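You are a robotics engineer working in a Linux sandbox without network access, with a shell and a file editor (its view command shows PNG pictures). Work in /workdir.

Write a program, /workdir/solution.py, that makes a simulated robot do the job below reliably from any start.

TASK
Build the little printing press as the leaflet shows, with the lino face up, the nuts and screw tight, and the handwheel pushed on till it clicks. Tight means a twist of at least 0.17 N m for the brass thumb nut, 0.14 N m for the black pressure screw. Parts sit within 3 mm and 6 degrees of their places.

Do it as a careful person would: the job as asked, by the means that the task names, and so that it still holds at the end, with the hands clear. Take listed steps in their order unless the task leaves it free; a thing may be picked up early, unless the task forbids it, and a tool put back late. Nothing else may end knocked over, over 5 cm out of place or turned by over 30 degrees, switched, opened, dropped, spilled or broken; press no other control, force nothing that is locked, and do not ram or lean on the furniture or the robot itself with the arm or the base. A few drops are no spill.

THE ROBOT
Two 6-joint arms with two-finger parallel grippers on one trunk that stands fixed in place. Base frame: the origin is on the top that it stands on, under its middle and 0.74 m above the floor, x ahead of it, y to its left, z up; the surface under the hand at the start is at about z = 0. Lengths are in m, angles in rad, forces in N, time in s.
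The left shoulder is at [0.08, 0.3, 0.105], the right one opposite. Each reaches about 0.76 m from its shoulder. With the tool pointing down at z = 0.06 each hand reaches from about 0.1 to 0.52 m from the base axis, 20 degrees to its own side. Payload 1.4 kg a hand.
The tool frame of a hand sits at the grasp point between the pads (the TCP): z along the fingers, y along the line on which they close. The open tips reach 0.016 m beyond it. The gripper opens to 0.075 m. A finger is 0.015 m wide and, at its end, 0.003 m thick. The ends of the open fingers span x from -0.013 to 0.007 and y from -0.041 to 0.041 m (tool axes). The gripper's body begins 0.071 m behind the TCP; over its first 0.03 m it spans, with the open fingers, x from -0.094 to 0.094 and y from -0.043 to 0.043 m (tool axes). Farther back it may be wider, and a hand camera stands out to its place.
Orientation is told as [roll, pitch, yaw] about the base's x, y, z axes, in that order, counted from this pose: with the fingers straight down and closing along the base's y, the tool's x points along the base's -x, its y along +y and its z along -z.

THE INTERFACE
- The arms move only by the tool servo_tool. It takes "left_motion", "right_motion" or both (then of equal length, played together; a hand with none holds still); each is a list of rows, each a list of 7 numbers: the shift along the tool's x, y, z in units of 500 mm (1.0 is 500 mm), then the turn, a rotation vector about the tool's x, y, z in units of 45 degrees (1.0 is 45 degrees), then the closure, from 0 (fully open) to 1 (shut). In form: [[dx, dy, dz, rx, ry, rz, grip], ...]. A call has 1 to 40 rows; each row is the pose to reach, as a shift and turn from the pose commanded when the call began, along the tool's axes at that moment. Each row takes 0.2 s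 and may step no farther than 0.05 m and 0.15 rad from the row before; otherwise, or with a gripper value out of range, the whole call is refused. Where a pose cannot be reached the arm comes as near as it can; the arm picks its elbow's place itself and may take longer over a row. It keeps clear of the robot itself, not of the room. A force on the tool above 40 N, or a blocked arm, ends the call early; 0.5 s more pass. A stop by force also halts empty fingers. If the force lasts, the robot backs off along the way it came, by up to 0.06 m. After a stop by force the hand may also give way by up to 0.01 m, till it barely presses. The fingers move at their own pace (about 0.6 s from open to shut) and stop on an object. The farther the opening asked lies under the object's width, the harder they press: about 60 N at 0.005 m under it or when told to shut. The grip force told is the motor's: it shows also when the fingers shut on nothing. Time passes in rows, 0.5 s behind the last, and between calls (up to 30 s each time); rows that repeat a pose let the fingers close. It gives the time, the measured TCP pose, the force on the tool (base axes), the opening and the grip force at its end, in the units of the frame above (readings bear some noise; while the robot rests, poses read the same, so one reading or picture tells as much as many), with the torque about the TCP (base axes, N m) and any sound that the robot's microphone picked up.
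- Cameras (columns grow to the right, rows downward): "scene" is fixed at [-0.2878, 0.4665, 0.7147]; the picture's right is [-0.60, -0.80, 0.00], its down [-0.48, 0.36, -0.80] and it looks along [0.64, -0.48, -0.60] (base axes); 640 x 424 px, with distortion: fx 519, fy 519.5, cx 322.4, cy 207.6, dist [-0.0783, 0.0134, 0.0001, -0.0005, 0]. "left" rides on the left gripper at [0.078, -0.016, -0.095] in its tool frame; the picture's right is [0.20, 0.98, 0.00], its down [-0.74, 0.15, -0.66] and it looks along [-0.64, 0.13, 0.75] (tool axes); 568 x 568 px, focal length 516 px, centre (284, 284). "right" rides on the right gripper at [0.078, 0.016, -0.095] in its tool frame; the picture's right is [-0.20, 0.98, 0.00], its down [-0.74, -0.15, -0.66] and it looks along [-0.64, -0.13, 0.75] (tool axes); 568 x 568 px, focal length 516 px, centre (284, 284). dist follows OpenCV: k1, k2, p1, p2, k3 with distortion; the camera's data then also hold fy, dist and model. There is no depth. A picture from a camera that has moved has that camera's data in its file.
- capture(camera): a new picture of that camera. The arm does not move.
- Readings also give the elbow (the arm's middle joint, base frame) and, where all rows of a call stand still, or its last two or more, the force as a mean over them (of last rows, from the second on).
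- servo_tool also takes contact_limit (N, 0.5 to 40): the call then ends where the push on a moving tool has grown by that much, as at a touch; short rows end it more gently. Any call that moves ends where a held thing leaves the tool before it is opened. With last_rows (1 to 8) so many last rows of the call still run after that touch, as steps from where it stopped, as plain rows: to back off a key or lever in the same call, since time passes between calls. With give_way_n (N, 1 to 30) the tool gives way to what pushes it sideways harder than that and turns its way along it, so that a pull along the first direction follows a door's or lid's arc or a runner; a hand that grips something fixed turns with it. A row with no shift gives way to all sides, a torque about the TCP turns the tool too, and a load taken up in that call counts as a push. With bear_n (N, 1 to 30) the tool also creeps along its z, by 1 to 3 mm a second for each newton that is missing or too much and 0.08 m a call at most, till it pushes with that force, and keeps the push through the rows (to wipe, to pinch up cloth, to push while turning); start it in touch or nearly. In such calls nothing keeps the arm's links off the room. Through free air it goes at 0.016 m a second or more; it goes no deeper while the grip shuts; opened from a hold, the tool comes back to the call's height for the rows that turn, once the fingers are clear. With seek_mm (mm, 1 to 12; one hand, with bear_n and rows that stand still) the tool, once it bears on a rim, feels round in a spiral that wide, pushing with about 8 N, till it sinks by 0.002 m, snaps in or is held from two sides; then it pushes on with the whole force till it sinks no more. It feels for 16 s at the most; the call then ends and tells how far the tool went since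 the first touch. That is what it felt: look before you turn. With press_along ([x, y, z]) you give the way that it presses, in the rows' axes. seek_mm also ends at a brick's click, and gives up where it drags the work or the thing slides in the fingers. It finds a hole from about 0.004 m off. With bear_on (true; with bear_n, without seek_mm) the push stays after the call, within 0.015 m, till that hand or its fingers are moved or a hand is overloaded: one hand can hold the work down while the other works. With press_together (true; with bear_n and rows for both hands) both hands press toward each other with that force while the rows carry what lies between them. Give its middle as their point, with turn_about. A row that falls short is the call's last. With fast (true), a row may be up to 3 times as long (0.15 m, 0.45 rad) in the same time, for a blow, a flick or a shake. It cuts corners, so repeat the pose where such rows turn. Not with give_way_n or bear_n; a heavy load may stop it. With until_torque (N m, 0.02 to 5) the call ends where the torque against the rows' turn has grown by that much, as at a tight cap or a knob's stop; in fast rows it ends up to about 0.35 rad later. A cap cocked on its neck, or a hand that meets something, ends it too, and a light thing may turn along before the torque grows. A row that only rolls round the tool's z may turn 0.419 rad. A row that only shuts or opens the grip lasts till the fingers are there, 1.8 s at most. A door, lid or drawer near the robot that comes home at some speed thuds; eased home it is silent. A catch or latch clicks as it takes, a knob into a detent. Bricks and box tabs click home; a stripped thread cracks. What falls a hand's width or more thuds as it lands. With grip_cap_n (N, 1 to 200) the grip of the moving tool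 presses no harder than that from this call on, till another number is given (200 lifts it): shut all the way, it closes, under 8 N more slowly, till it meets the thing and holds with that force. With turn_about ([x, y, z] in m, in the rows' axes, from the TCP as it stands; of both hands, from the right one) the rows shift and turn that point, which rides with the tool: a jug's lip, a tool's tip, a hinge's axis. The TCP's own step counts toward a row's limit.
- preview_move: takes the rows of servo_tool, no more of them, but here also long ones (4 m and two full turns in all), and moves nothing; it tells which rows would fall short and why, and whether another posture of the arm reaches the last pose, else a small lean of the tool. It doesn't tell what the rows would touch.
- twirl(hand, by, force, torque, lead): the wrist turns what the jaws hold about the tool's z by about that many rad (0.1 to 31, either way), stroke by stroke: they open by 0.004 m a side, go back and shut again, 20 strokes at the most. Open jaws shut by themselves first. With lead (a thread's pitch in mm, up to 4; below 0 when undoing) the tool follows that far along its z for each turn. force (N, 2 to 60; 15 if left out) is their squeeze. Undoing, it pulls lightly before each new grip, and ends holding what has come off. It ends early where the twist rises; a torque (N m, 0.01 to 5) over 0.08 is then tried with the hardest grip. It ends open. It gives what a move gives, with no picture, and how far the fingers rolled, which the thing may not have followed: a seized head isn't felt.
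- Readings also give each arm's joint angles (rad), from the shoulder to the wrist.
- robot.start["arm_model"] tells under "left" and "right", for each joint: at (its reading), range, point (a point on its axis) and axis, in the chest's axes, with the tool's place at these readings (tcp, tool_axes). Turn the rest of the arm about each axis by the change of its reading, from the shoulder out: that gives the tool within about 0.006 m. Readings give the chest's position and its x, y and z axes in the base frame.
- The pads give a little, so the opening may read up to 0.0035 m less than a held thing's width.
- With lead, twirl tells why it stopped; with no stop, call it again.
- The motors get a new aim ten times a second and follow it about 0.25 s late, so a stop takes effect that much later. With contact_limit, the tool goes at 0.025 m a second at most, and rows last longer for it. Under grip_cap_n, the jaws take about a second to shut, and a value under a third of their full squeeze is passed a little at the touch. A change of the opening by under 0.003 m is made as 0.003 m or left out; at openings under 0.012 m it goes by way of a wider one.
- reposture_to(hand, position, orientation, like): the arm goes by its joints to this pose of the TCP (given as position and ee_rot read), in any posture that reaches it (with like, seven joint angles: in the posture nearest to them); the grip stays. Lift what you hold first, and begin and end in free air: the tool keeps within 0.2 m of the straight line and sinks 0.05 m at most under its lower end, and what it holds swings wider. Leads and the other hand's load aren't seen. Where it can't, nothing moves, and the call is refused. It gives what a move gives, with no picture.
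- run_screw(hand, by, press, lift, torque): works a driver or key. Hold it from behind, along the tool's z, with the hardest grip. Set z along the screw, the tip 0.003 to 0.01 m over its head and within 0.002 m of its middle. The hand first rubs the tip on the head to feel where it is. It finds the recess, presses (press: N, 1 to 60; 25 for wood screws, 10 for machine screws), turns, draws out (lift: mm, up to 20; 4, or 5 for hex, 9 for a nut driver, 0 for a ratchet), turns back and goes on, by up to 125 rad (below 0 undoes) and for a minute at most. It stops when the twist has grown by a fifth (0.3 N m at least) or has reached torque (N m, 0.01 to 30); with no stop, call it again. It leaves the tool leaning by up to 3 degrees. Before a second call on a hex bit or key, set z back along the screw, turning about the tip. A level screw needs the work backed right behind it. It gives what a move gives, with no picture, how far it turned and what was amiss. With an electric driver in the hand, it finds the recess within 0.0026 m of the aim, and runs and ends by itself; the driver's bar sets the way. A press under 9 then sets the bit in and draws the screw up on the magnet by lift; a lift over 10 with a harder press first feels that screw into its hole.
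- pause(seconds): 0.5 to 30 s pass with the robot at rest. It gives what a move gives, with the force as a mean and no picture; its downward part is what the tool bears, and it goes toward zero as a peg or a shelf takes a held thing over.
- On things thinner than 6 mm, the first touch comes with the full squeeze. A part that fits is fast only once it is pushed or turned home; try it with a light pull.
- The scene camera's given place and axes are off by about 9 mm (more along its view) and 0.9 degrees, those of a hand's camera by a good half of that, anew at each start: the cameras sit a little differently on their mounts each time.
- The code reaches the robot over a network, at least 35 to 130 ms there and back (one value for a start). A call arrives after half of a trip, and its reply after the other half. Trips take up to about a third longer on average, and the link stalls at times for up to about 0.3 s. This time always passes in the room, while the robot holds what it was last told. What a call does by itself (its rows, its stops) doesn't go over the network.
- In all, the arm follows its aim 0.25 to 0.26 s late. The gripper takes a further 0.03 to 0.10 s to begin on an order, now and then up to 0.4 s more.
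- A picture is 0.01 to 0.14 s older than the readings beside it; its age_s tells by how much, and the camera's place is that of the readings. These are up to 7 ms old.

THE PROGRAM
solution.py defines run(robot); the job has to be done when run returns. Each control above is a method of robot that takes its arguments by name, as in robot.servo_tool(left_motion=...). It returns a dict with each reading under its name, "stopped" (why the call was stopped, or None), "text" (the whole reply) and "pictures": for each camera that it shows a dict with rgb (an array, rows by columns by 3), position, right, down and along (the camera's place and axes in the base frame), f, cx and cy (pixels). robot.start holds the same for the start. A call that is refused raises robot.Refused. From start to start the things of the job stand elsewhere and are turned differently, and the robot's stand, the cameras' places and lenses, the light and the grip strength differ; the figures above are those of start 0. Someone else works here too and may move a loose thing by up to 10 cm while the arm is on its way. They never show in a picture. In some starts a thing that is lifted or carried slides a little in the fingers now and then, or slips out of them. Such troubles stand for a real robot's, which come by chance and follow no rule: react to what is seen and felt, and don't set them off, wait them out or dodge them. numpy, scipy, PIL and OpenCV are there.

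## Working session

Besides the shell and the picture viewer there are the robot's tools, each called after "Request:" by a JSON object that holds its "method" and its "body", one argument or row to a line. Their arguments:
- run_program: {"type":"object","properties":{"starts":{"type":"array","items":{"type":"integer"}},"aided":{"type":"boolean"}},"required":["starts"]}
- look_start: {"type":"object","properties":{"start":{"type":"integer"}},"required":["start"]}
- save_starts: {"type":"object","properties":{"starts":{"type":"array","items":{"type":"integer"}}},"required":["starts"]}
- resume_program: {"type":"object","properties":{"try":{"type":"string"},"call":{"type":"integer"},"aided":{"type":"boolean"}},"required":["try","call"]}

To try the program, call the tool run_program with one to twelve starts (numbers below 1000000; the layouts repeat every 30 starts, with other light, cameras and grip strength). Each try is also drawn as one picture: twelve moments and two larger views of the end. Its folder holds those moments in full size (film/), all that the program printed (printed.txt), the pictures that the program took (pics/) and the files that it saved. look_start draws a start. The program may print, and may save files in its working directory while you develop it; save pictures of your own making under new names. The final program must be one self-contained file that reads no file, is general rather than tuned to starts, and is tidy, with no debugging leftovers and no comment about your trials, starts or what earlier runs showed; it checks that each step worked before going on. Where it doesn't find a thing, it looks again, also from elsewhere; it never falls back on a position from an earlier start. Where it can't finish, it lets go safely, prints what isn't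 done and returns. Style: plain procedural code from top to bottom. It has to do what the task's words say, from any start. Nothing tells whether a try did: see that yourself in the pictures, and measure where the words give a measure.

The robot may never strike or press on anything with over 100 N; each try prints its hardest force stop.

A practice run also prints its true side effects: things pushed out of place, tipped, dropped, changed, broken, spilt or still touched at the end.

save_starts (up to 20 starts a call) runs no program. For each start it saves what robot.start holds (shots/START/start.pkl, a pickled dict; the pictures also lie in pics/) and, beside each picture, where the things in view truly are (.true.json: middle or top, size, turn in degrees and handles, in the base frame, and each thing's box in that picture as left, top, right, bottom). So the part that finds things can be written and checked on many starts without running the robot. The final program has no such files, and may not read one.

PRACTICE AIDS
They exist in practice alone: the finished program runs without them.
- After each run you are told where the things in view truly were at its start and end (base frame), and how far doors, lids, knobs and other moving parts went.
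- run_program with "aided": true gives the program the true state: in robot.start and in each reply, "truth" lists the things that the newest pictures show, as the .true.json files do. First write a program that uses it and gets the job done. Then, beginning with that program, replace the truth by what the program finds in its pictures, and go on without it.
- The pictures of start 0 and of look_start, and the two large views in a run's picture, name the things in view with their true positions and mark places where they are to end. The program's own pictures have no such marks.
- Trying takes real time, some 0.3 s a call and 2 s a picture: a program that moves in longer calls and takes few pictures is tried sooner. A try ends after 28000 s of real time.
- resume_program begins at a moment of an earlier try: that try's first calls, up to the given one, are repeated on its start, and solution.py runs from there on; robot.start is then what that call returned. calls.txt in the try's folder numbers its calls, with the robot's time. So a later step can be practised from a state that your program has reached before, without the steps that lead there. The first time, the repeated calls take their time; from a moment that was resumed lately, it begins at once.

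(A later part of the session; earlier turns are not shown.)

```bash
cd /workdir; cat src/d_arms.py src/e_motion.py
```

```text
# ---------------------------------------------------------------- the arms' kinematics
# Joints: base, shoulder, elbow, wrist pitch, wrist yaw, roll. All of this works on stacks of poses, too.

JOINTS = [0, 1, 3, 4, 5, 6]
SHOULDER, UPPER_ARM, FOREARM, WRIST = 0.02 * X, 0.264 * Z, 0.245 * X + 0.06 * Z, -0.074 * Z
TOOL_DOWN = np.diag([-1.0, 1, -1, 1])
FLANGE = moved((-0.044, 0, -0.1663)) @ TOOL_DOWN
ARM_BALLS = [(0, (0, 0, -75), 55), (0, (12, 0, -10), 52), (1, (0, 0, 60), 42), (1, (0, 0, 110), 36), (1, (0, 0, 160), 36),
             (1, (0, 0, 210), 42), (2, (0, 0, 5), 55), (2, (40, 0, 55), 48), (2, (95, 0, 60), 35), (2, (145, 0, 60), 33),
             (2, (195, 0, 60), 35), (3, (0, 0, -5), 48), (3, (68, 0, -74), 44)]
HAND_BALLS = [((-44, 0, -160), 47), ((-48, 0, -115), 42), ((-70, 26, -70), 40), ((-70, -26, -70), 40), ((-14, 26, -66), 42),
              ((-14, -26, -66), 42), ((-10, 36, -18), 24), ((-10, -36, -18), 24), ((-8, 0, -14), 30), ((0, 38, 8), 10),
              ((0, -38, 8), 10), ((35, 0, -110), 18), ((87, 0, -105), 22)]
RADII = np.array([ball[-1] for ball in ARM_BALLS + HAND_BALLS]) * MM
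FOOT = np.array([[9, 83, 37, 27], [9, -83, 37, 27]]) * MM
POLE = np.array([[40, 0, 15, 48], [35, 0, 55, 38]] + [[40 - 0.33 * z, 0, z, 26] for z in range(90, 600, 35)]) * MM


def spin(axis, angles):
    """A stack of turns about coordinate axis 0, 1 or 2."""
    poses = np.zeros(np.shape(angles) + (4, 4)) + np.eye(4)
    i, j = (axis + 1) % 3, (axis + 2) % 3
    poses[..., i, i] = poses[..., j, j] = np.cos(angles)
    poses[..., j, i] = np.sin(angles)
    poses[..., i, j] = -poses[..., j, i]
    return poses


def links(arm, joints):
    """The poses of turret, upper arm, forearm, wrist and tool."""
    q = np.moveaxis(joints, -1, 0)
    turret = moved(arm.base) @ spin(2, q[0])
    upper = turret @ moved(SHOULDER) @ spin(1, q[1])
    fore = upper @ moved(UPPER_ARM) @ spin(1, q[2] - PI / 2)
    wrist = fore @ moved(FOREARM) @ spin(1, q[3] - PI / 2)
    return turret, upper, fore, wrist, wrist @ moved(WRIST) @ spin(0, PI / 2 - q[4]) @ spin(2, -q[5]) @ FLANGE


def solve(arm, tools):
    """The joints that give these tool poses; not a number where the arm is too short."""
    hand = tools @ invert(FLANGE)
    out = hand[..., :3, 3] - arm.base
    base = np.arctan2(out[..., 1], out[..., 0])
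    hand = spin(2, -base) @ hand
    pitch = np.arctan2(hand[..., 0, 2], hand[..., 2, 2])
    far = length(out[..., :2]) - SHOULDER[0] - WRIST[2] * np.sin(pitch)
    high = out[..., 2] - WRIST[2] * np.cos(pitch)
    upper, fore = UPPER_ARM[2], length(FOREARM)
    cosine = (far ** 2 + high ** 2 - upper ** 2 - fore ** 2) / (2 * upper * fore)
    bend = np.arccos(np.where(np.abs(cosine) < 1, cosine, np.nan))
    shoulder = np.arctan2(far, high) - np.arctan2(fore * np.sin(bend), upper + fore * np.cos(bend))
    elbow = bend + np.arctan2(FOREARM[2], FOREARM[0])
    return np.stack([base, shoulder, elbow, pitch + PI - shoulder - elbow, PI / 2 + np.arcsin(hand[..., 1, 2].clip(-1, 1)),
                     np.arctan2(-hand[..., 1, 0], hand[..., 1, 1])], axis=-1)


def joint_errors(errors, joints):
    """How far the joints truly stand from their readings: an offset each, and sag under the arm's weight."""
    q = np.moveaxis(joints, -1, 0)
    hand = 0.15 * np.sin(q[1] + q[2] + q[3])
    fore = hand + 0.25 * np.sin(q[1] + q[2] - 0.24)
    levers = np.stack([0 * hand, fore + 0.26 * np.sin(q[1]), fore, hand, 0.1 * np.cos(q[4]), 0 * hand], axis=-1)
    return errors[:6] + errors[6:12] * levers


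def camera_at(arm, joints, errors=None):
    """Where the hand's camera truly is at these joint readings."""
    errors = arm.errors if errors is None else errors
    return arm.offset @ links(arm, joints + joint_errors(errors, joints))[-1] @ arm.lens @ untwist(errors[12:])


def tool_at(arm, joints):
    """Where the fingers truly are at these joint readings."""
    return camera_at(arm, joints) @ invert(arm.eye)


def joints_for(arm, tools):
    """The joint readings that truly bring the fingers to these poses."""
    true = solve(arm, invert(arm.offset) @ tools @ arm.eye @ invert(arm.lens @ untwist(arm.errors[12:])))
    return true - joint_errors(arm.errors, true - joint_errors(arm.errors, true))


def balls(arm, joints):
    """The middles of the balls that stand for the arm and its hand."""
    poses = links(arm, joints + joint_errors(arm.errors, joints))
    hand = [(4, np.add(at, -0.2 * arm.side * max(at[0], 0) * Y), radius) for at, radius in HAND_BALLS]
    return np.stack([poses[link][..., :3, :3] @ np.multiply(at, MM) + poses[link][..., :3, 3]
                     for link, at, _ in ARM_BALLS + hand], axis=-2)


def ball_gap(middles, radii, others, other_radii):
    return (length(middles[..., None, :] - others[..., None, :, :]) - radii[:, None] - other_radii).min((-1, -2))


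def body_gap(arm, middles):
    """The clearance of an arm's balls from its own foot and lower links, from the pole and from the table."""
    outer = len(ARM_BALLS) - 1
    own = ball_gap(middles[..., outer:, :], RADII[outer:], middles[..., :6, :], RADII[:6])
    foot = ball_gap(middles[..., outer:, :], RADII[outer:], arm.base * (X + Y) + FOOT[:, :3], FOOT[:, 3])
    pole = ball_gap(middles[..., 4:, :], RADII[4:], POLE[:, :3], POLE[:, 3]) + 0.005
    table = (middles[..., 6:outer + 2, 2] - RADII[6:outer + 2]).min(-1)
    return np.min([own, foot, pole, table], axis=0)


def strain(arm, joints, spare=0.03):
    """A cost for postures: it grows near the joints' ends and the body, and is infinite beyond them."""
    room = np.minimum(joints - arm.limits[:, 0], arm.limits[:, 1] - joints)
    fine = (room > spare).all(-1)
    cost = np.full(joints.shape[:-1], np.inf)
    clearance = body_gap(arm, balls(arm, joints[fine]))
    cost[fine] = np.where(clearance > 0, 4 * np.exp(-clearance.clip(0) / 0.008) + np.exp(-room[fine] / 0.1).sum(-1)
                          + 0.3 * (joints[fine][:, 4] - PI / 2) ** 2, np.inf)
    return cost


def read_pose(reading, name):
    roll, pitch, yaw = reading[name + "_ee_rot"]
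    return rigid(yaw * Z, reading[name + "_position"]) @ rigid(pitch * Y) @ rigid(roll * X) @ TOOL_DOWN


def camera_pose(shot):
    return from_axes(shot["right"], shot["down"], shot["along"], shot["position"])


def make_arm(start, name):
    model = start["arm_model"][name]
    limits = np.array(model["range"])[JOINTS]
    limits[0] = np.sort(limits[0] * model["axis"][0][2])
    limits[2, 0], limits[4] = 0.5, (0.4, PI - 0.4)
    side = 1 if name == "left" else -1
    arm = Record(name=name, side=side, limits=limits, errors=np.zeros(18), sightings=[], droop=np.zeros(6), closure=0,
                 held=None, white=None, offset=np.eye(4),
                 base=np.add(start["chest position"], [*model["point"][0][:2], model["point"][1][2]]),
                 lens=invert(read_pose(start, name)) @ camera_pose(start["pictures"][name]))
    arm.eye = arm.lens
    return arm


# ---------------------------------------------------------------- commanding the arms
# A joint trails its command by its friction (the play) and by its load (the droop).

world = Record(clicked=False)
PLAY = np.array([5, 8, 10, 9, 7, 7]) * 0.001
FULL_OPENING = 0.075


def other(arm):
    return world.arms[arm is world.arms[0]]


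def take(reading):
    for arm in world.arms:
        arm.joints = solve(arm, read_pose(reading, arm.name))
        arm.opening = reading[arm.name + "_gripper_width"]
        if arm.held:
            arm.held.pose = tool_at(arm, arm.joints) @ invert(arm.held.grasp)
    world.reading = reading
    world.clicked |= any(word in reading["text"].partition("heard:")[2] for word in ("click", "snap"))


def check_hold(arm):
    part = arm.held
    if part and arm.opening < part.width * MM * 0.75 - 2 * MM:
        arm.held = None
        forget(part)
        set_fingers(arm, FULL_OPENING / 3)
        raise Trouble("the %s slipped out of the fingers" % part.kind.name)


def send(arm, aims, **options):
    """Plays commanded postures as rows, and tells whether all of them were followed."""
    for first in range(0, len(aims), 24):
        batch = np.array(aims[first:first + 24])
        steps = [twist(pose) for pose in invert(links(arm, arm.aim)[-1]) @ links(arm, batch)[-1]]
        rows = [[*(step[:3] / 0.5).tolist(), *(step[3:] / (PI / 4)).tolist(), float(arm.closure)] for step in steps]
        try:
            take(world.robot.servo_tool(**{arm.name + "_motion": rows}, **options))
        except world.robot.Refused as refusal:
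            raise Trouble("a move was refused: %s" % refusal)
        short = world.reading["stopped"] or any(words in world.reading["text"] for words in ("out of reach", "would meet"))
        arm.aim, arm.droop = (arm.joints, np.zeros(6)) if short else (batch[-1], arm.droop)
        check_hold(arm)
        if short:
            return False
    return True


def spaced(arm, start, end, shift, turn):
    """Postures from after start to end, so that the tool steps no farther than shift and turn."""
    tools = links(arm, np.linspace(start, end, 11))[-1]
    steps = np.array([twist(invert(a) @ b) for a, b in zip(tools, tools[1:])])
    count = int(10 * max(length(steps[:, :3]).max() / shift, length(steps[:, 3:]).max() / turn)) + 1
    return list(np.linspace(start, end, count + 1)[1:])


def line_to(arm, tool, shift=0.01, turn=0.06):
    """Postures along the straight line from the fingers to a pose."""
    here = tool_at(arm, arm.joints)
    step = twist(invert(here) @ tool)
    count = int(max(length(step[:3]) / shift, length(step[3:]) / turn)) + 1
    return postures_for(arm, [here @ untwist(step * (k + 1) / count) for k in range(count)])


def postures_for(arm, tools):
    postures = joints_for(arm, np.array(tools))
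    if not np.isfinite(postures).all():
        raise Trouble("the %s arm is too short" % arm.name)
    return postures.clip(arm.limits[:, 0] + 0.025, arm.limits[:, 1] - 0.025)


def follow(arm, postures, **options):
    """Goes through postures, with each joint's command ahead by its play."""
    aims = postures + arm.droop + PLAY * np.tanh(np.diff(np.vstack([arm.joints, postures]), axis=0) / 0.002)
    return send(arm, spaced(arm, arm.aim, aims[0], 0.045, 0.14) + list(aims[1:]), **options)


def glide(arm, tool, free=True):
    """Goes straight to a pose with a fading tremble that frees the joints from their friction. Free air tells the droop.

    Gives the shift from that pose to where the fingers end."""
    postures = line_to(arm, tool, 0.01 if free else 0.003)
    ways = PLAY * np.array(list(itertools.product((1, -1), repeat=6)))
    tips = links(arm, postures[-1] + np.vstack([ways, np.zeros(6)]))[-1][:, :3, 3]
    sizes = np.concatenate([np.full(len(postures), 2.6), np.geomspace(3.2, 0.9, 14), [0]])
    tremble = (sizes * (-1) ** np.arange(len(sizes)))[:, None] * ways[length(tips[:-1] - tips[-1]).argmin()]
    aims = np.vstack([postures, np.tile(postures[-1], (15, 1))]) + arm.droop + tremble
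    if send(arm, spaced(arm, arm.aim, aims[0], 0.045, 0.14) + list(aims[1:])) and free:
        arm.droop = arm.droop + (0.9 if len(postures) > 1 else 0.5) * (postures[-1] - arm.joints)
    return tool_at(arm, arm.joints)[:3, 3] - tool[:3, 3]


def advance(arm, tool):
    """Goes straight on to a pose in short strides, till something is in the way. Gives how far short it ends."""
    way = unit(tool[:3, 3] - tool_at(arm, arm.joints)[:3, 3])
    postures = line_to(arm, tool, 0.006)
    for stride in np.array_split(postures, (len(postures) + 3) // 4):
        follow(arm, stride)
        if (tool_at(arm, stride[-1]) - tool_at(arm, arm.joints))[:3, 3] @ way > 5 * MM:
            break
    return (tool - tool_at(arm, arm.joints))[:3, 3] @ way


def relax(arm):
    """Stops pushing, and stays."""
    send(arm, spaced(arm, arm.aim, arm.joints + arm.droop, 0.02, 0.1))


def set_fingers(arm, opening, squeeze=200):
    arm.closure = np.clip(1 - opening / FULL_OPENING, 0, 1)
    send(arm, [arm.aim] * (3 if squeeze == 200 else 5), grip_cap_n=squeeze)


# ---------------------------------------------------------------- finding a free way

def without(things, others):
    return [thing for thing in things if not any(thing is other for other in others)]


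def obstacles(apart):
    return without(world.fixtures + world.parts, [apart])


def hand_of(arm):
    return hand_shape(arm.side, 5 * round(arm.opening / 0.005))


def clearance(arm, joints, far=0.05):
    """For a stack of postures: how far arm, hand and load keep from everything else, and their lowest points."""
    middles = balls(arm, joints)
    tools = tool_at(arm, joints)
    others = np.vstack([balls(other(arm), other(arm).joints), POLE[:, :3], middles[0, :1]])
    sizes = np.concatenate([RADII, POLE[:, 3], RADII[:1]])
    room = np.minimum(body_gap(arm, middles) + 0.012, ball_gap(middles, RADII, others[:len(RADII)], RADII) - 0.008)
    points = apply_all(tools, hand_of(arm).cloud)
    if arm.held:
        load = apply_all(tools @ invert(arm.held.grasp), arm.held.shape.cloud)
        room = np.minimum(room, ball_gap(load, np.zeros(load.shape[1]), others, sizes))
        points = np.hstack([points, load])
    lowest = points[..., 2].min(1)
    radii = np.concatenate([RADII[6:len(ARM_BALLS)], np.zeros(points.shape[1])])
    points = np.hstack([middles[:, 6:len(ARM_BALLS)], points])
    for thing in obstacles(arm.held):
        local = apply(invert(thing.pose), points)
        outside = np.maximum(thing.shape.low - local, local - thing.shape.high).max(-1) - radii
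        near = outside < far
        if near.any():
            outside[near] = depth(thing.shape, local[near]) - np.broadcast_to(radii, near.shape)[near]
            room = np.minimum(room, outside.min(1))
    return np.minimum(room, far), lowest


def route(arm, goal):
    """Postures that lead to the goal, clear of everything and high over the table; none if there is no way."""
    ends = np.array([arm.joints, goal])
    room, low = clearance(arm, ends)
    places = tool_at(arm, ends)

    def free(joints):
        away = length(tool_at(arm, joints)[:, None, :3, 3] - places[:, :3, 3])
        clear, lowest = clearance(arm, joints)
        return ((clear > np.minimum(world.margin, (room - 0.002 + 0.15 * away).min(1)))
                & (lowest > np.minimum(0.07 + world.margin, (low - 0.002 + 0.4 * away).min(1))))

    nodes = [ends - lift * np.eye(6)[1] for lift in (0.1, 0.2, 0.35, 0.5, 0.7)]
    for step in (0.03, 0.06, 0.1):
        nodes += [joints_for(arm, places @ moved(-step * Z)), joints_for(arm, moved(step * Z) @ places)]
    shares = world.chance.uniform(size=(150, 1))
    nodes.append(ends[0] + shares * (ends[1] - ends[0]) + world.chance.normal((0, -0.4, 0, 0, 0, 0), 0.35, (150, 6)))
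    nodes = np.vstack(nodes)
    nodes = nodes[np.isfinite(nodes).all(1)].clip(arm.limits[:, 0] + 0.04, arm.limits[:, 1] - 0.04)
    nodes = np.vstack([ends, nodes[free(nodes)]])
    costs = length((nodes[:, None] - nodes) * [1, 1, 1, 0.7, 0.7, 0.4]) + 0.1
    checked = set()
    for _ in range(400):
        before = dijkstra(costs, indices=1, return_predecessors=True)[1]
        if before[0] < 0:
            break
        path = [0]
        while path[-1] != 1:
            path.append(before[path[-1]])
        for leg in zip(path, path[1:]):
            if leg not in checked and not free(np.array(spaced(arm, *nodes[list(leg)], 0.012, 0.06))).all():
                costs[leg] = costs[leg[::-1]] = np.inf
                break
            checked.add(leg)
        else:
            return nodes[path[1:]]
    return []


def travel(arm, goal):
    """Goes to a posture. Where the hand is hemmed in or is stopped, it rises and tries another way."""
    for attempt in range(3):
        if attempt:
            withdraw(arm, 0.05)
        postures, arm.offset = [arm.joints], np.eye(4)
        for posture in route(arm, goal):
            postures += spaced(arm, postures[-1], posture, 0.035, 0.11)
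        if len(postures) > 1 and follow(arm, np.array(postures[1:])):
            arm.droop = arm.droop + 0.5 * (goal - arm.joints)
            return
    raise Trouble("the %s arm finds no free way" % arm.name)


def park(arm):
    """Draws an arm with an empty hand back to its own side."""
    rest = solve(arm, moved((0.24, 0.41 * arm.side, 0.2)) @ rigid(0.55 * arm.side * Z) @ rigid(-0.3 * Y) @ TOOL_DOWN)
    if np.abs(arm.joints - rest).max() > 0.1 and not arm.held:
        travel(arm, rest)
```

```bash
cd /workdir; cat src/f_looking.py src/g_finding.py
```

```text
# ---------------------------------------------------------------- looking with the hand cameras

ORIGIN = Record(pose=HERE)
BOARD_TOP = 0.006
ERROR_SPREAD = np.array([0.04] * 6 + [0.06] * 6 + [0.003, 0.003, 0.006] + [0.008] * 3)


def make_thing(shape, pose, kind=None):
    return Record(shape=shape, pose=pose, kind=kind, swell=-MM, state="loose" if kind and kind.grips else "fixed")


def middle_of(thing):
    return apply(thing.pose, thing.shape.centre)


def scenery():
    return world.fixtures[:2] + world.parts


def anchor(thing, spread, pose=None):
    """A belief that a thing's middle is about where it is now, or at this pose. spread is in the base's axes."""
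    pose = thing.pose if pose is None else pose
    place = moved(apply(pose, thing.shape.centre))
    return tie(ORIGIN, place, thing, invert(pose) @ place, spread)


def add_screens(view, arm, joints):
    """Tells a view where the robot is in its way."""
    partner = other(arm)
    view.screens = [(fingers_shape(round(arm.opening / MM)), invert(arm.eye), 0.7 * MM),
                    (hand_of(partner), invert(view.pose) @ tool_at(partner, partner.joints), 2 * MM)]
    middles = np.vstack([balls(each, at)[:len(ARM_BALLS)] for each, at in ((arm, joints), (partner, partner.joints))])
    view.balls = np.vstack([np.c_[middles, np.tile(RADII[:len(ARM_BALLS)], 2)], POLE])
    return view


def foreseen(arm, joints):
    """The view, without its picture, that an arm would have in a posture."""
    view = Record(pose=camera_at(arm, joints), f=arm.sample.f, size=arm.sample.size, centre=arm.sample.centre)
    return add_screens(view, arm, joints)


def snap(arm):
    """Takes a picture. Its white is the colour of the grey board."""
    shot = world.robot.capture(camera=arm.name)["pictures"][arm.name]
    view = add_screens(make_view(shot, camera_at(arm, arm.joints)), arm, arm.joints)
    view.arm, view.joints = arm, arm.joints
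    if world.fixtures:
        board = world.fixtures[1]
        points = box(np.arange(-160, 125, 10), np.arange(-370, 375, 10), [1.5]) * MM
        points = points[in_sight(view, board, points, screens_of(view, scenery()))]
        if len(points) > 25:
            arm.white = np.median(look_up(view.rgb, project(view, apply(invert(view.pose) @ board.pose, points))), axis=(0, 1))
    view.white = view.white if arm.white is None else arm.white
    return view


def viewpoints(arm, targets, near, far, count=8000):
    """Random postures whose camera has a target above the fingers. Gives joints, camera poses and costs."""
    ways = unit(world.chance.normal(size=(count, 3)))
    ways[:, 2] = -np.abs(ways[:, 2])
    right = unit(np.cross(ways, world.chance.normal(size=(count, 3))))
    cameras = np.tile(HERE, (count, 1, 1))
    cameras[:, :3] = np.stack([right, np.cross(ways, right), ways, targets - ways * world.chance.uniform(near, far, (count, 1))], 2)
    cameras = cameras[(cameras[:, 2, 3] > 0.04) & (ways[:, 2] < -0.1)] @ rigid(-0.24 * X)
    joints = joints_for(arm, cameras @ invert(arm.eye))
    costs = strain(arm, joints, 0.06) + 0.15 * length(joints - arm.joints)
    return tuple(values[np.isfinite(costs)] for values in (joints, cameras, costs))


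def go_to_best(arm, joints, costs, judge):
    """Goes to the cheapest posture that has room, with what judge adds to its cost."""
    ranked = []
    for k in np.argsort(costs)[:400]:
        room, lowest = clearance(arm, joints[k:k + 1])
        if room[0] > 1.2 * world.margin and lowest[0] > 0.03 + world.margin:
            ranked.append((costs[k] + judge(joints[k]), k))
            if len(ranked) == 30:
                break
    for cost, k in sorted(ranked)[:4]:
        if np.isfinite(cost):
            try:
                return travel(arm, joints[k])
            except Trouble as trouble:
                print(trouble)
    raise Trouble("the %s arm finds no place to look from" % arm.name)


def share_in_sight(view, thing):
    whole = outline(thing.shape, apply(invert(thing.pose), view.pose[:3, 3]))[::3, :3]
    return in_sight(view, thing, whole, screens_of(view, scenery())).mean()


def look_at(arm, thing, near, far, dislike):
    """A picture of a thing. dislike rates postures by their joints and the ways from the thing to the camera."""
    joints, cameras, costs = viewpoints(arm, middle_of(thing), near, far)
    ways = cameras[:, :3, 3] - middle_of(thing)
    costs += dislike(joints, unit(ways)) + 5 * length(ways)
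    go_to_best(arm, joints, costs, lambda posture: 5 * (1 - share_in_sight(foreseen(arm, posture), thing)))
    return snap(arm)


def shaken(shape, poses, count, spread):
    """Each pose, and count more that stray from it by about spread."""
    strays = world.chance.normal(size=(count, 6)) * spread * np.repeat([MM, PI / 180], 3)
    return np.array([moved(stray[:3]) @ turned_about(apply(pose, shape.centre), stray[3:]) @ pose
                     for pose in poses for stray in np.vstack([np.zeros(6), strays])])


def best_fit(view, thing, poses, spread):
    """Leaves a thing at the pose near these that fits a picture best. Gives its score and its share in sight."""
    fits = []
    starts = slide(view, thing.shape, shaken(thing.shape, poses, 12, np.minimum(spread, 5) * 0.7), 22, 1)
    for thing.pose in [pose for _, pose in starts[:3]] + [poses[0]]:
        belief = anchor(thing, spread)
        widest = np.clip(thing.shape.radius / length(middle_of(thing) - view.pose[:3, 3]) * 15, 2.5, 6)
        for _ in range(4):
            before = thing.pose
            adjust([thing], [(view, thing)], [belief], scenery(), np.geomspace(widest, 1, 8))
            if length(apply(thing.pose, thing.shape.corners) - apply(before, thing.shape.corners)).max() < 2 * MM:
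                break
        score, share = fit_score(view, thing, scenery())
        fits.append((score + 0.3 * tint_score(view, thing, scenery()), score, share, thing.pose))
        if fits[-1][0] > 1.17:
            break
    _, score, share, thing.pose = max(fits, key=lambda fit: fit[0])
    return score, share


# ---------------------------------------------------------------- calibration

def find_fingers(arm, views):
    """Finds where the camera sits on the hand, from the outline of the open fingers."""
    shape = Record(**vars(fingers_shape(round(FULL_OPENING / MM))))
    keep = (shape.edges[:, 2] > -0.038) & (np.abs(shape.edges[:, 5]) + (shape.edges[:, 2] > 0.0155) > 0.3)
    shape.edges, shape.sharp = shape.edges[keep], shape.sharp[keep]
    fingers = make_thing(shape, invert(arm.lens))
    belief = tie(ORIGIN, fingers.pose @ arm.lens, fingers, arm.lens, (4, 4, 6, 0.35, 0.35, 0.35))
    views = [Record(**{**vars(view), "pose": HERE, "screens": [], "balls": POLE[:0]}) for view in views]
    points, _, normals = edge_pixels(views[0], fingers.pose, seen_edges(views[0], fingers, []))
    shifts = box(np.arange(-12, 12.1, 0.75), np.arange(-12, 12.1, 0.75), np.arange(-15, 15.1, 1.5)) * MM
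    pixels, scores = project(views[0], points + shifts[:, None]), 0
    for view in views[:3]:
        slopes = np.dstack(np.gradient(cv2.GaussianBlur(view.image.mean(2), (0, 0), 1.7))[::-1])
        scores += np.abs(np.sum(look_up(slopes, pixels) * normals, axis=2)).clip(0, 3).mean(1)
    fingers.pose = moved(shifts[scores.argmax()]) @ fingers.pose
    adjust([fingers], [(view, fingers) for view in views], [belief], [], (4, 3, 2, 2, 1.5, 1, 1, 1))
    arm.eye = invert(fingers.pose)


def fit_arms():
    """Fits both arms' errors to all sightings of the frame, and the frame's place, too, till parts are placed by it."""
    def misses(values):
        frame = world.frame.pose @ untwist(values[36:])
        rows = [values[:36] / np.tile(ERROR_SPREAD, 2), frame[2, :2] / 0.002, [(frame[2, 3] - BOARD_TOP) / 0.002]]
        rows.append(values[36:] * 1e5 * bool(world.parts))
        for arm, errors in zip(world.arms, (values[:18], values[18:36])):
            if arm.sightings:
                joints, frames, weights = map(np.array, zip(*arm.sightings))
                off = frames @ invert(frame) @ camera_at(arm, joints, errors)
                off = np.c_[off[:, :3, 3], (off[:, (2, 0, 1), (1, 2, 0)] - off[:, (1, 2, 0), (2, 0, 1)]) / 2]
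                rows.append(np.einsum("nij,nj->ni", weights, off).ravel())
        return np.concatenate(rows)

    start = np.concatenate([arm.errors for arm in world.arms] + [np.zeros(6)])
    values = least_squares(misses, start, loss="soft_l1", f_scale=2, x_scale=0.01, max_nfev=15).x
    world.arms[0].errors, world.arms[1].errors = values[:18], values[18:36]
    for thing in world.fixtures:
        thing.pose = thing.pose @ untwist(values[36:])


def note_sighting(view):
    """Uses a view that stands rightly to the frame to calibrate the arm."""
    loose = tie(ORIGIN, view.pose, view, HERE, (20, 20, 20, 5, 5, 5))
    pose, covariance = view.pose, adjust([view], [(view, world.frame)], [loose], scenery(), (1,))
    covariance, view.pose = 9 * covariance + np.diag([MM] * 3 + [0.004] * 3) ** 2, pose
    view.arm.sightings.append((view.joints, invert(view.pose) @ world.frame.pose, invert(np.linalg.cholesky(covariance))))
    fit_arms()


def sight_frame(view):
    """Finds the frame near its known place in a picture, and calibrates with it."""
    frame, known = world.frame, world.frame.pose
    poses = shaken(frame.shape, [known], 40, np.repeat([10, 4], 3) / np.sqrt(1 + len(view.arm.sightings)))
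    score, share = best_fit(view, frame, [pose for _, pose in slide(view, frame.shape, poses, 80)[:4]], (30, 30, 30, 6, 6, 6))
    found, frame.pose = frame.pose, known
    if score > 0.73 and share > 0.4:
        view.pose = known @ invert(found) @ view.pose
        note_sighting(view)
    return score, share


def find_frame():
    """Looks over the table between the arms till the frame shows."""
    kind = make_kind("frame", frame_shape(), "green", [Z], [])
    for attempt in range(10):
        arm = world.arms[attempt % 2]
        park(other(arm))
        target = np.array([0.35, 0, 0.05]) + world.chance.normal(0, (0.03, 0.1, 0)) * (attempt > 1)
        joints, cameras, costs = viewpoints(arm, target, 0.36, 0.44)
        costs += 10 * length(cameras[:, :3, 3] - (0.2, 0.2 * arm.side, 0.36))
        go_to_best(arm, joints, costs, lambda posture: 0)
        view = snap(arm)
        found = search(view, kind, BOARD_TOP, lambda place: length(place - target) < 0.35)
        world.frame = make_thing(kind.shape, HERE, kind)
        if found and best_fit(view, world.frame, [pose for _, pose in found[:8]], (30, 30, 30, 8, 8, 8))[0] > 0.73:
            pose = world.frame.pose if world.frame.pose[0, 0] > 0 else world.frame.pose @ rigid(PI * Z)
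            world.fixtures = [world.frame, make_thing(board_shape(), pose), make_thing(surroundings_shape(), pose)]
            world.frame.pose = pose
            return note_sighting(view)
    raise Trouble("the press frame was not found")


def calibrate(arm):
    """Looks at the frame from postures that differ as much as they can."""
    park(other(arm))
    views = [arm.sample]

    def sameness(joints, ways):
        earlier = np.array([sighting[0] for sighting in arm.sightings] + [arm.joints])
        return 2 * np.exp(-length(joints[:, None] - earlier).min(1)) + 10 * np.maximum(0.4 - ways[:, 2], 0)

    while len(arm.sightings) < 7:
        if len(views) > 16:
            raise Trouble("the %s camera does not make out the frame" % arm.name)
        views.append(look_at(arm, world.frame, 0.33 if len(arm.sightings) < 3 else 0.25, 0.4, sameness))
        sight_frame(views[-1])
    find_fingers(arm, views)

# ---------------------------------------------------------------- finding the parts

CELLS = box(np.arange(0, 600, 20), np.arange(-620, 621, 20), [20]) * MM


def promise(places):
    """How likely a part lies at these places: most of all on the board, and between it and the robot."""
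    board, surroundings = world.fixtures[1:]
    local = apply(invert(board.pose), places)
    beyond = np.maximum(np.abs(local[:, :2] - (-0.07, 0)) - (0.24, 0.41), 0)
    taken = (depth(surroundings.shape, local) < 0) | (np.abs(local[:, :2]) < (0.08, 0.05)).all(1)
    for base in [POLE[0]] + [arm.base for arm in world.arms]:
        taken |= length(places[:, :2] - base[:2]) < 0.06
    return np.exp(-length(beyond) / 0.02) * ~taken


def cells_in_sight(view):
    """The table's cells that a view shows well, with the room round them."""
    near = (length(CELLS - view.pose[:3, 3]) < 0.45) & (unit(view.pose[:3, 3] - CELLS)[:, 2] > 0.5)
    near[near] = in_sight(view, ORIGIN, CELLS[near], screens_of(view, [world.frame]))
    return cv2.erode(near.reshape(30, -1).astype(np.uint8), np.ones((3, 3))).ravel() > 0


def survey_view():
    """A picture of as much as possible of the table that still needs a look."""
    choices = []
    for arm in world.arms:
        targets = CELLS[world.chance.choice(len(CELLS), 4000, p=world.unseen / world.unseen.sum())]
        joints, cameras, costs = viewpoints(arm, targets, 0.27, 0.36, len(targets))
        pixels = project(arm.sample, apply_all(invert(cameras), CELLS))
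        ways = cameras[:, None, :3, 3] - CELLS
        shown = (np.abs(pixels - (284, 130)) < (240, 100)).all(2) & (length(ways) < 0.43) & (unit(ways)[..., 2] > 0.55)
        choices.append((arm, joints, costs, shown @ world.unseen * (1 + 0.5 * (arm is world.looker))))
    arm, joints, costs, worth = max(choices, key=lambda choice: choice[3].max(initial=0))
    world.looker, weights = arm, world.unseen * 15 / worth.max()
    park(other(arm))
    ranks = (costs - worth * 15 / worth.max()).argsort().argsort()
    go_to_best(arm, joints, ranks * 0.002, lambda posture: -weights @ cells_in_sight(foreseen(arm, posture)))
    view = snap(arm)
    world.unseen *= np.where(cells_in_sight(view), 0.1, 1)
    world.unseen *= 1 - 0.3 * np.exp(-(length(np.cross(unit(CELLS - view.pose[:3, 3]), view.pose[:3, 2])) / 0.4) ** 2)
    return view


def map_ground():
    """Notes the highest and the lowest level that a loose part can rest on, all over the table."""
    world.ground = widened(height_map(world.fixtures[:2] + [part for part in world.parts if part.state == "fitted"]), 5)
    world.floor = -widened(-height_map(world.fixtures[1:2]), 5)


def credit(view, part, score, share):
    """How much a sighting of a loose part is worth: nothing where it cannot be one."""
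    points = apply(part.pose, part.shape.hull_points)
    tint = tint_score(view, part, scenery())
    if score < 0.68 or share < 0.55 or tint < 0.5 or points[:, 2].min() < -0.012:
        return 0
    if any(gap(thing.shape, thing.pose, part.shape, part.pose) < -0.003 for thing in world.fixtures[::2]):
        return 0
    floating = max(0, headroom(world.ground, points) - 0.005, -headroom(world.floor, points) - 0.003)
    misses = sum(kind is part.kind and length(place - middle_of(part)) < 0.015 for kind, place in world.mistakes)
    return max(0, score + 0.3 * tint + 0.15 * share + 0.06 * np.log2(part.shape.radius / 0.02) - 20 * floating - 0.05 * misses)


def note_part(part):
    """Lists a newly seen part, unless something better is known in its place or enough of its kind are."""
    rivals = [rival for rival in world.parts if rival.state != "held" and (
        length(middle_of(rival) - middle_of(part)) < 0.015 or gap(rival.shape, rival.pose, part.shape, part.pose) < -0.004)]
    if sum(known.kind is part.kind for known in without(world.parts, rivals)) == sum(step.name == part.kind.name for step in STEPS):
        rivals += loose_parts(part.kind)[-1:] or [world.frame]
    if all(rival.state == "loose" and rival.credit < part.credit for rival in rivals):
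        world.parts = without(world.parts, rivals) + [part]


def spot_parts(view, kinds):
    """Searches a picture for parts of these kinds."""
    eye = view.pose[:3, 3]
    for kind in kinds:
        found = search(view, kind, BOARD_TOP + 0.003, lambda place: length(place - eye) < 0.5 and abs(place[1]) < 0.65)
        found, tried = [(apply(pose, kind.shape.centre), pose) for score, pose in found if score > 0.58], []
        for place, _ in found:
            if len(tried) < 4 and all(length(place - earlier) > 0.03 for earlier in tried):
                tried.append(place)
                part = make_thing(kind.shape, HERE, kind)
                known, world.parts = world.parts, [rival for rival in world.parts if rival.state != "loose"]
                fit = best_fit(view, part, [pose for near, pose in found if length(near - place) < 0.02][:3], (20, 20, 5, 8, 8, 20))
                part.credit, world.parts = credit(view, part, *fit), known
                if part.credit > 1.1:
                    note_part(part)


def loose_parts(kind):
    return sorted((part for part in world.parts if part.kind is kind and part.state == "loose"), key=lambda part: -part.credit)


def survey():
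    """Looks over the table till it is covered, so that no part is in the way unseen."""
    for _ in range(24):
        if world.unseen.sum() < 0.1 * promise(CELLS).sum():
            return
        spot_parts(survey_view(), world.kinds.values())


def forget(part):
    """Takes a part off the list, and asks for a new look round the place where it was."""
    world.parts, part.state = without(world.parts, [part]), "lost"
    near = np.exp(-(length(CELLS[:, :2] - middle_of(part)[:2]) / 0.12) ** 4)
    world.unseen = np.maximum(world.unseen, 3 * near * (promise(CELLS) > 0))


def doubt(part):
    """Forgets a part, and trusts later sightings in its place less."""
    world.mistakes.append((part.kind, middle_of(part)))
    forget(part)


def examine(view, part):
    """Fits a loose part anew on a close picture, whichever way up it lies. Tells whether it is there."""
    kind, guess = part.kind, part.pose
    height = apply(guess, kind.shape.corners)[:, 2].min()
    rests = [moved((*middle_of(part)[:2], height)) @ rest_poses(kind, [up]) for up in kind.ups]
    fits = []
    for groups in ([guess[None]] + rests, [shaken(kind.shape, poses, 12, np.array([0, 0, 0, 15, 15, 4])) for poses in rests]):
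        for poses in groups:
            starts = [pose for _, pose in slide(view, kind.shape, poses, 60)[:3]] if len(poses) > 1 or kind.round else [guess]
            worth = credit(view, part, *best_fit(view, part, starts, (20, 20, 5, 10, 10, 20)))
            fits.append((worth + 0.1 * np.log(1 + len(seen_edges(view, part, []))) * (worth > 0), worth, part.pose))
        _, part.credit, pose = max(fits, key=lambda fit: fit[0])
        if part.credit > 1.3:
            break
    part.pose = pose if part.credit else guess
    return part.credit > 0


def inspect(part):
    """Takes a close look at a loose part, and another from elsewhere if it does not show."""
    place, tried = middle_of(part), [np.zeros(3)]
    arms = sorted(world.arms, key=lambda arm: abs(length(place - arm.base) - 0.3))
    for arm in (arms[0], arms[0], arms[1]):
        park(other(arm))
        try:
            view = look_at(arm, part, 0.16 + part.shape.radius, 0.22 + part.shape.radius,
                           lambda joints, ways: 8 * (ways[:, 2] - 0.8) ** 2 + 2 * (ways @ np.array(tried).T).max(1))
        except Trouble as trouble:
            print(trouble)
            continue
        tried.append(unit(view.pose[:3, 3] - place))
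        if examine(view, part) and part.credit > 1.2:
            return True
        if len(tried) > 2:
            break
    return False


def find(kind):
    """A loose part of this kind, seen from close by."""
    for _ in range(16):
        candidates = loose_parts(kind)
        if not candidates:
            world.unseen = world.unseen + 0.01 * promise(CELLS)
            spot_parts(survey_view(), world.kinds.values())
        elif inspect(candidates[0]):
            return candidates[0]
        else:
            doubt(candidates[0])
    raise Trouble("no %s was found" % kind.name)
```

```bash
cd /workdir; cat src/h_planning.py
```

```text
# ---------------------------------------------------------------- choosing grasps
# The hand comes and goes straight from above, so a map of heights tells where it has room.

MAP_CORNER, MAP_SIZE = np.array([-0.2, -0.9]), np.array([1000, 1800])
HOVER = 0.045


def height_map(things):
    """The top of the highest thing over each square millimetre."""
    heights = np.zeros(MAP_SIZE, np.float32)
    for thing in things:
        for solid, planes in zip(thing.shape.solids, np.split(thing.shape.planes, thing.shape.first[1:])):
            corners = (apply(thing.pose, solid)[:, :2] - MAP_CORNER) / MM
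            low, high = (np.clip(end, 0, MAP_SIZE).astype(int) for end in (corners.min(0), corners.max(0) + 2))
            patch = np.s_[low[0]:high[0], low[1]:high[1]]
            normals = planes[:, :3] @ thing.pose[:3, :3].T
            rise = np.where(np.abs(normals[:, 2]) < 1e-6, 1e-6, normals[:, 2])
            cells = np.moveaxis(np.mgrid[patch], 0, 2) * MM + MAP_CORNER
            levels = (normals @ thing.pose[:3, 3] - planes[:, 3] - cells @ normals[:, :2].T) / rise
            top = levels[..., rise > 0].min(2)
            heights[patch] = np.maximum(heights[patch], top * (top > levels[..., rise < 0].max(2)))
    return heights


def widened(heights, radius):
    return cv2.dilate(heights, cv2.getStructuringElement(cv2.MORPH_ELLIPSE, (2 * radius + 1,) * 2))


def headroom(heights, points):
    """How far the lowest of some points is above the map."""
    cells = ((points[..., :2] - MAP_CORNER) / MM + 0.5).astype(int).clip(0, MAP_SIZE - 1)
    return (points[..., 2] - heights[cells[..., 0], cells[..., 1]]).min(-1)


def maps_around(part, tight, roomy, resting=False):
    """Maps of all but a part, widened by the room that the hand needs and by the room that it likes."""
    heights = height_map(obstacles(part))
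    sink = headroom(heights, apply(part.pose, part.shape.hull_points)) if resting else 0
    heights += np.clip(sink, -0.006, 0.005) * (sink < 0.005)
    return widened(heights, tight), widened(heights, roomy)


def reach_costs(arm, tools, shifts):
    """The strain of the worst posture that the tools have at these shifts."""
    costs, partner = np.zeros(tools.shape[:-2]), other(arm)
    for shift in shifts:
        open_ = np.isfinite(costs)
        joints = joints_for(arm, moved(shift) @ tools[open_])
        if partner.held:
            joints[~(ball_gap(balls(arm, joints), RADII, balls(partner, partner.joints), RADII) > 0.03)] = np.nan
        costs[open_] = np.maximum(costs[open_], strain(arm, joints, 0.02 if arm.held else 0.06))
    return costs


def way_out(tool):
    """The steepest way up along the faces that the fingers close on."""
    return unit(Z - tool[2, 1] * tool[:3, 1])


def grasp_costs(arm, kind, grasps, pose, maps, shifts, drop=0, releasing=False):
    """For each twin and grasp on a part at a pose: a cost, and how far above the pose the hand has to stop."""
    tools = (pose @ kind.twins)[:, None] @ grasps.poses
    slants, stops = np.abs(tools[..., :3, 1] @ unit(shifts[0])), np.zeros(tools.shape[:2])
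    costs = np.where((tools[..., 2, 2] < 0.2) & (slants < (0.2 if releasing else 0.6)), 0.4 * (1 + tools[..., 2, 2]) + 2 * slants, np.inf)
    costs[np.isfinite(costs)] += reach_costs(arm, tools[np.isfinite(costs)], shifts)
    for failure in world.failures:
        costs += 2 * np.exp(-np.sum(((tools - failure) / [0.7, 0.7, 0.7, 0.03]) ** 2, axis=(2, 3)))
    for t, g in zip(*np.nonzero(np.isfinite(costs))):
        opening = min(grasps.widths[g] + 7, 75) if releasing else grasps.openings[g]
        points = apply(tools[t, g].astype(np.float32), hand_points(arm.side, int(grasps.widths[g]), int(opening)))
        if slants[t, g] > 0.1:
            points = np.vstack([points, points + 0.02 * way_out(tools[t, g])])
        stops[t, g] = max(0, MM - headroom(maps[0], points))
        squeeze = np.clip(2 * MM - stops[t, g] - headroom(maps[1], points), 0, 0.008)
        costs[t, g] += np.inf if stops[t, g] > drop else 80 * stops[t, g] + 150 * squeeze
    return costs, stops


def grasps_of(kind):
    """The grasps on a kind in which the pads have enough to hold and the rest of the hand keeps off."""
    if kind.grasps is None:
        pad = box(np.arange(-12, 6.5), [0], np.arange(-8, 16)) * MM
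        pad = pad[depth(fingers_shape(0), pad + MM * Y) < 0]
        rows = []
        for closing, width, middles in kind.grips:
            for middle, turn, reach, sign in itertools.product(middles, np.arange(0, 360, 7.5), (13, 9, 2), (1, -1)[:2 - kind.round]):
                ahead = rigid(closing * np.radians(turn))[:3, :3] @ np.roll(closing, 1)
                pose = from_axes(np.cross(sign * closing, ahead), sign * closing, ahead, np.multiply(middle, MM)) @ moved((MM, 0, -reach * MM))
                area = min((depth(kind.shape, apply(pose, pad + side * (width / 2 - 1) * MM * Y)) < 0).sum() for side in (1, -1))
                lever = length(np.multiply(middle, MM) - kind.shape.centre)
                if area > 24 and gap(hand_shape(1, width + 7), pose, kind.shape, HERE) > 1.5 * MM:
                    cost = 40 / area + 100 * lever * (1 + kind.weight) / np.sqrt(area) + 0.3 * (reach > 9) + 0.6 * (width < 12)
                    rows.append((pose, width, min(75, np.ptp(kind.shape.corners @ closing) / MM + 12), cost))
        kind.grasps = Record(**dict(zip(("poses", "widths", "openings", "costs"), map(np.array, zip(*rows)))))
    return kind.grasps


def fitted(name):
    return next((part for part in world.parts if part.state == "fitted" and part.kind.name == name), None)


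def base_of(step):
    return fitted(step.base) or world.frame


def base_pose(step):
    """The frame's pose as the part that a step builds on has it."""
    base = base_of(step)
    return base.pose if base is world.frame else base.pose @ invert(base.step.seat)


def way_of(step):
    return world.frame.pose[:3, :3] @ step.way


def seat_costs(arm, kind, grasps, step, maps):
    """For each twin and grasp: the cost of setting a part in, and how far above its seat it is let go."""
    shifts = [way_of(step) * (step.gates[0] + 0.005), np.zeros(3)]
    costs, stops = grasp_costs(arm, kind, grasps, base_pose(step) @ step.entry, maps, shifts, step.drop, True)
    return np.where(arm.side * step.way[1] < 0, np.inf, costs), stops


def free_spots(part, count):
    """Places on the board with room round them, spread over what the arms reach."""
    taken = height_map(obstacles(part)) > BOARD_TOP + 0.004
    room = cv2.distanceTransform((~taken).astype(np.uint8), cv2.DIST_L2, 3) * MM
    inset = part.shape.radius / MM
    spots = apply(world.fixtures[1].pose, box(np.arange(inset - 165, 100, 10), np.arange(-300, 301, 10), [0]) * MM)
    cells = ((spots[:, :2] - MAP_CORNER) / MM).astype(int)
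    space = np.minimum(room[cells[:, 0], cells[:, 1]] - part.shape.radius, length(spots[:, :2] - middle_of(world.frame)[:2]) - 0.11)
    chosen = []
    for aim in np.linspace(-0.15, 0.2, count):
        worth = space.clip(None, 0.04) - 0.15 * length(spots[:, :2] - (0.25, aim)) - (space < 0.012)
        chosen.append(spots[worth.argmax()])
    return np.unique(chosen, axis=0)


def table_costs(arm, kind, grasps, poses):
    """For each pose on the open table and each grasp: a rough cost of the best twin."""
    costs = np.full((len(poses), len(kind.twins), len(grasps.poses)), np.inf)
    corners = np.array([hand_shape(arm.side, int(opening)).corners for opening in grasps.openings])
    for k, pose in enumerate(poses):
        tools = (pose @ kind.twins)[:, None] @ grasps.poses
        lowest = np.einsum("tgd,gnd->tgn", tools[..., 2, :3], corners).min(2) + tools[..., 2, 3]
        fine = (tools[..., 2, 2] < -0.2) & (np.abs(tools[..., 2, 1]) < 0.2) & (lowest > BOARD_TOP + 0.5 * MM)
        costs[k][fine] = reach_costs(arm, tools[fine], [HOVER * Z, 0 * Z]) + 0.8 * (1 + tools[fine][:, 2, 2])
    return costs.min(1)


def table_poses(part):
    """Steady poses in which a part can be put down."""
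    kind = part.kind
    ups = {"screw": [X], "nut": [Z, -Z, X], "handwheel": [Y, -Y]}.get(kind.name, kind.ups)
    return np.array([moved(spot) @ pose for spot in free_spots(part, 3) for pose in rest_poses(kind, ups, 30)])


def shifted_poses(part):
    """Poses on free spots of the board in which a part lies the same way up as now."""
    level = resting(part.shape, part.pose[2, :3])
    return np.array([moved(spot) @ turn @ level for spot in free_spots(part, 5) for turn in spin(2, np.arange(12) * PI / 6)])


def regrasp_costs(part, picks, seats, toll):
    """Poses to put a part down in, and for each of them, each arm and each grasp the cost of going on that way."""
    kind, grasps = part.kind, grasps_of(part.kind)
    poses, maps = table_poses(part), maps_around(part, 2, 8)
    table = np.stack([table_costs(arm, kind, grasps, poses) for arm in world.arms], axis=1)
    checked = set()
    while True:
        onward = seats
        for _ in range(4):
            values = (table + grasps.costs + onward).min((1, 2)) + toll
            through = table + values[:, None, None]
            onward = np.minimum(seats, through.min(0))
        first = (through + picks).min((1, 2)).argmin()
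        second = (through + table[first] + grasps.costs).min((1, 2)).argmin()
        if {first, second} <= checked or len(checked) > 24:
            return poses, through
        for k in {first, second} - checked:
            checked.add(k)
            table[k] = [grasp_costs(arm, kind, grasps, poses[k], maps, [HOVER * Z, 0 * Z], MM)[0].min(0) for arm in world.arms]


def plan(part, step, toll):
    """The arm and grasp to take a part with, and the poses to put it down in, best first, if it cannot go straight in.

    toll is the cost of putting it down and taking it anew. Where no grasp leads on, the part is only moved into the open."""
    kind, grasps = part.kind, grasps_of(part.kind)
    near, far = maps_around(part, 2, 8, True), maps_around(part, 2, 4)
    picks, stops = np.swapaxes([grasp_costs(arm, kind, grasps, part.pose, near, [HOVER * Z, 0 * Z], 8 * MM) for arm in world.arms], 0, 1)
    picks += grasps.costs + 400 * stops
    deep = np.where(stops > 3 * MM, np.inf, picks)
    onward = seats = np.array([seat_costs(arm, kind, grasps, step, far)[0].min(0) for arm in world.arms])
    if not (deep.min(1) + seats).min() < (seats + grasps.costs).min() + toll + 1:
        poses, through = regrasp_costs(part, deep.min(1), seats, toll)
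        onward = np.minimum(seats, through.min(0))
    totals = deep + onward[:, None]
    stuck = not np.isfinite(totals.min())
    if not np.isfinite(picks.min()):
        doubt(part)
        raise Trouble("there is no way to take the %s" % kind.name)
    a, t, g = np.unravel_index((picks if stuck else totals).argmin(), totals.shape)
    pose = invert(part.pose) @ moved(stops[a, t, g] * Z) @ part.pose @ kind.twins[t] @ grasps.poses[g]
    grasp = Record(pose=pose, width=grasps.widths[g], opening=grasps.openings[g], cost=totals.min())
    if stuck:
        return world.arms[a], grasp, list(shifted_poses(part))
    if onward[a, g] == seats[a, g]:
        return world.arms[a], grasp, []
    return world.arms[a], grasp, [poses[k] for k in np.argsort(through[:, a, g])[:12] if np.isfinite(through[k, a, g])]
```

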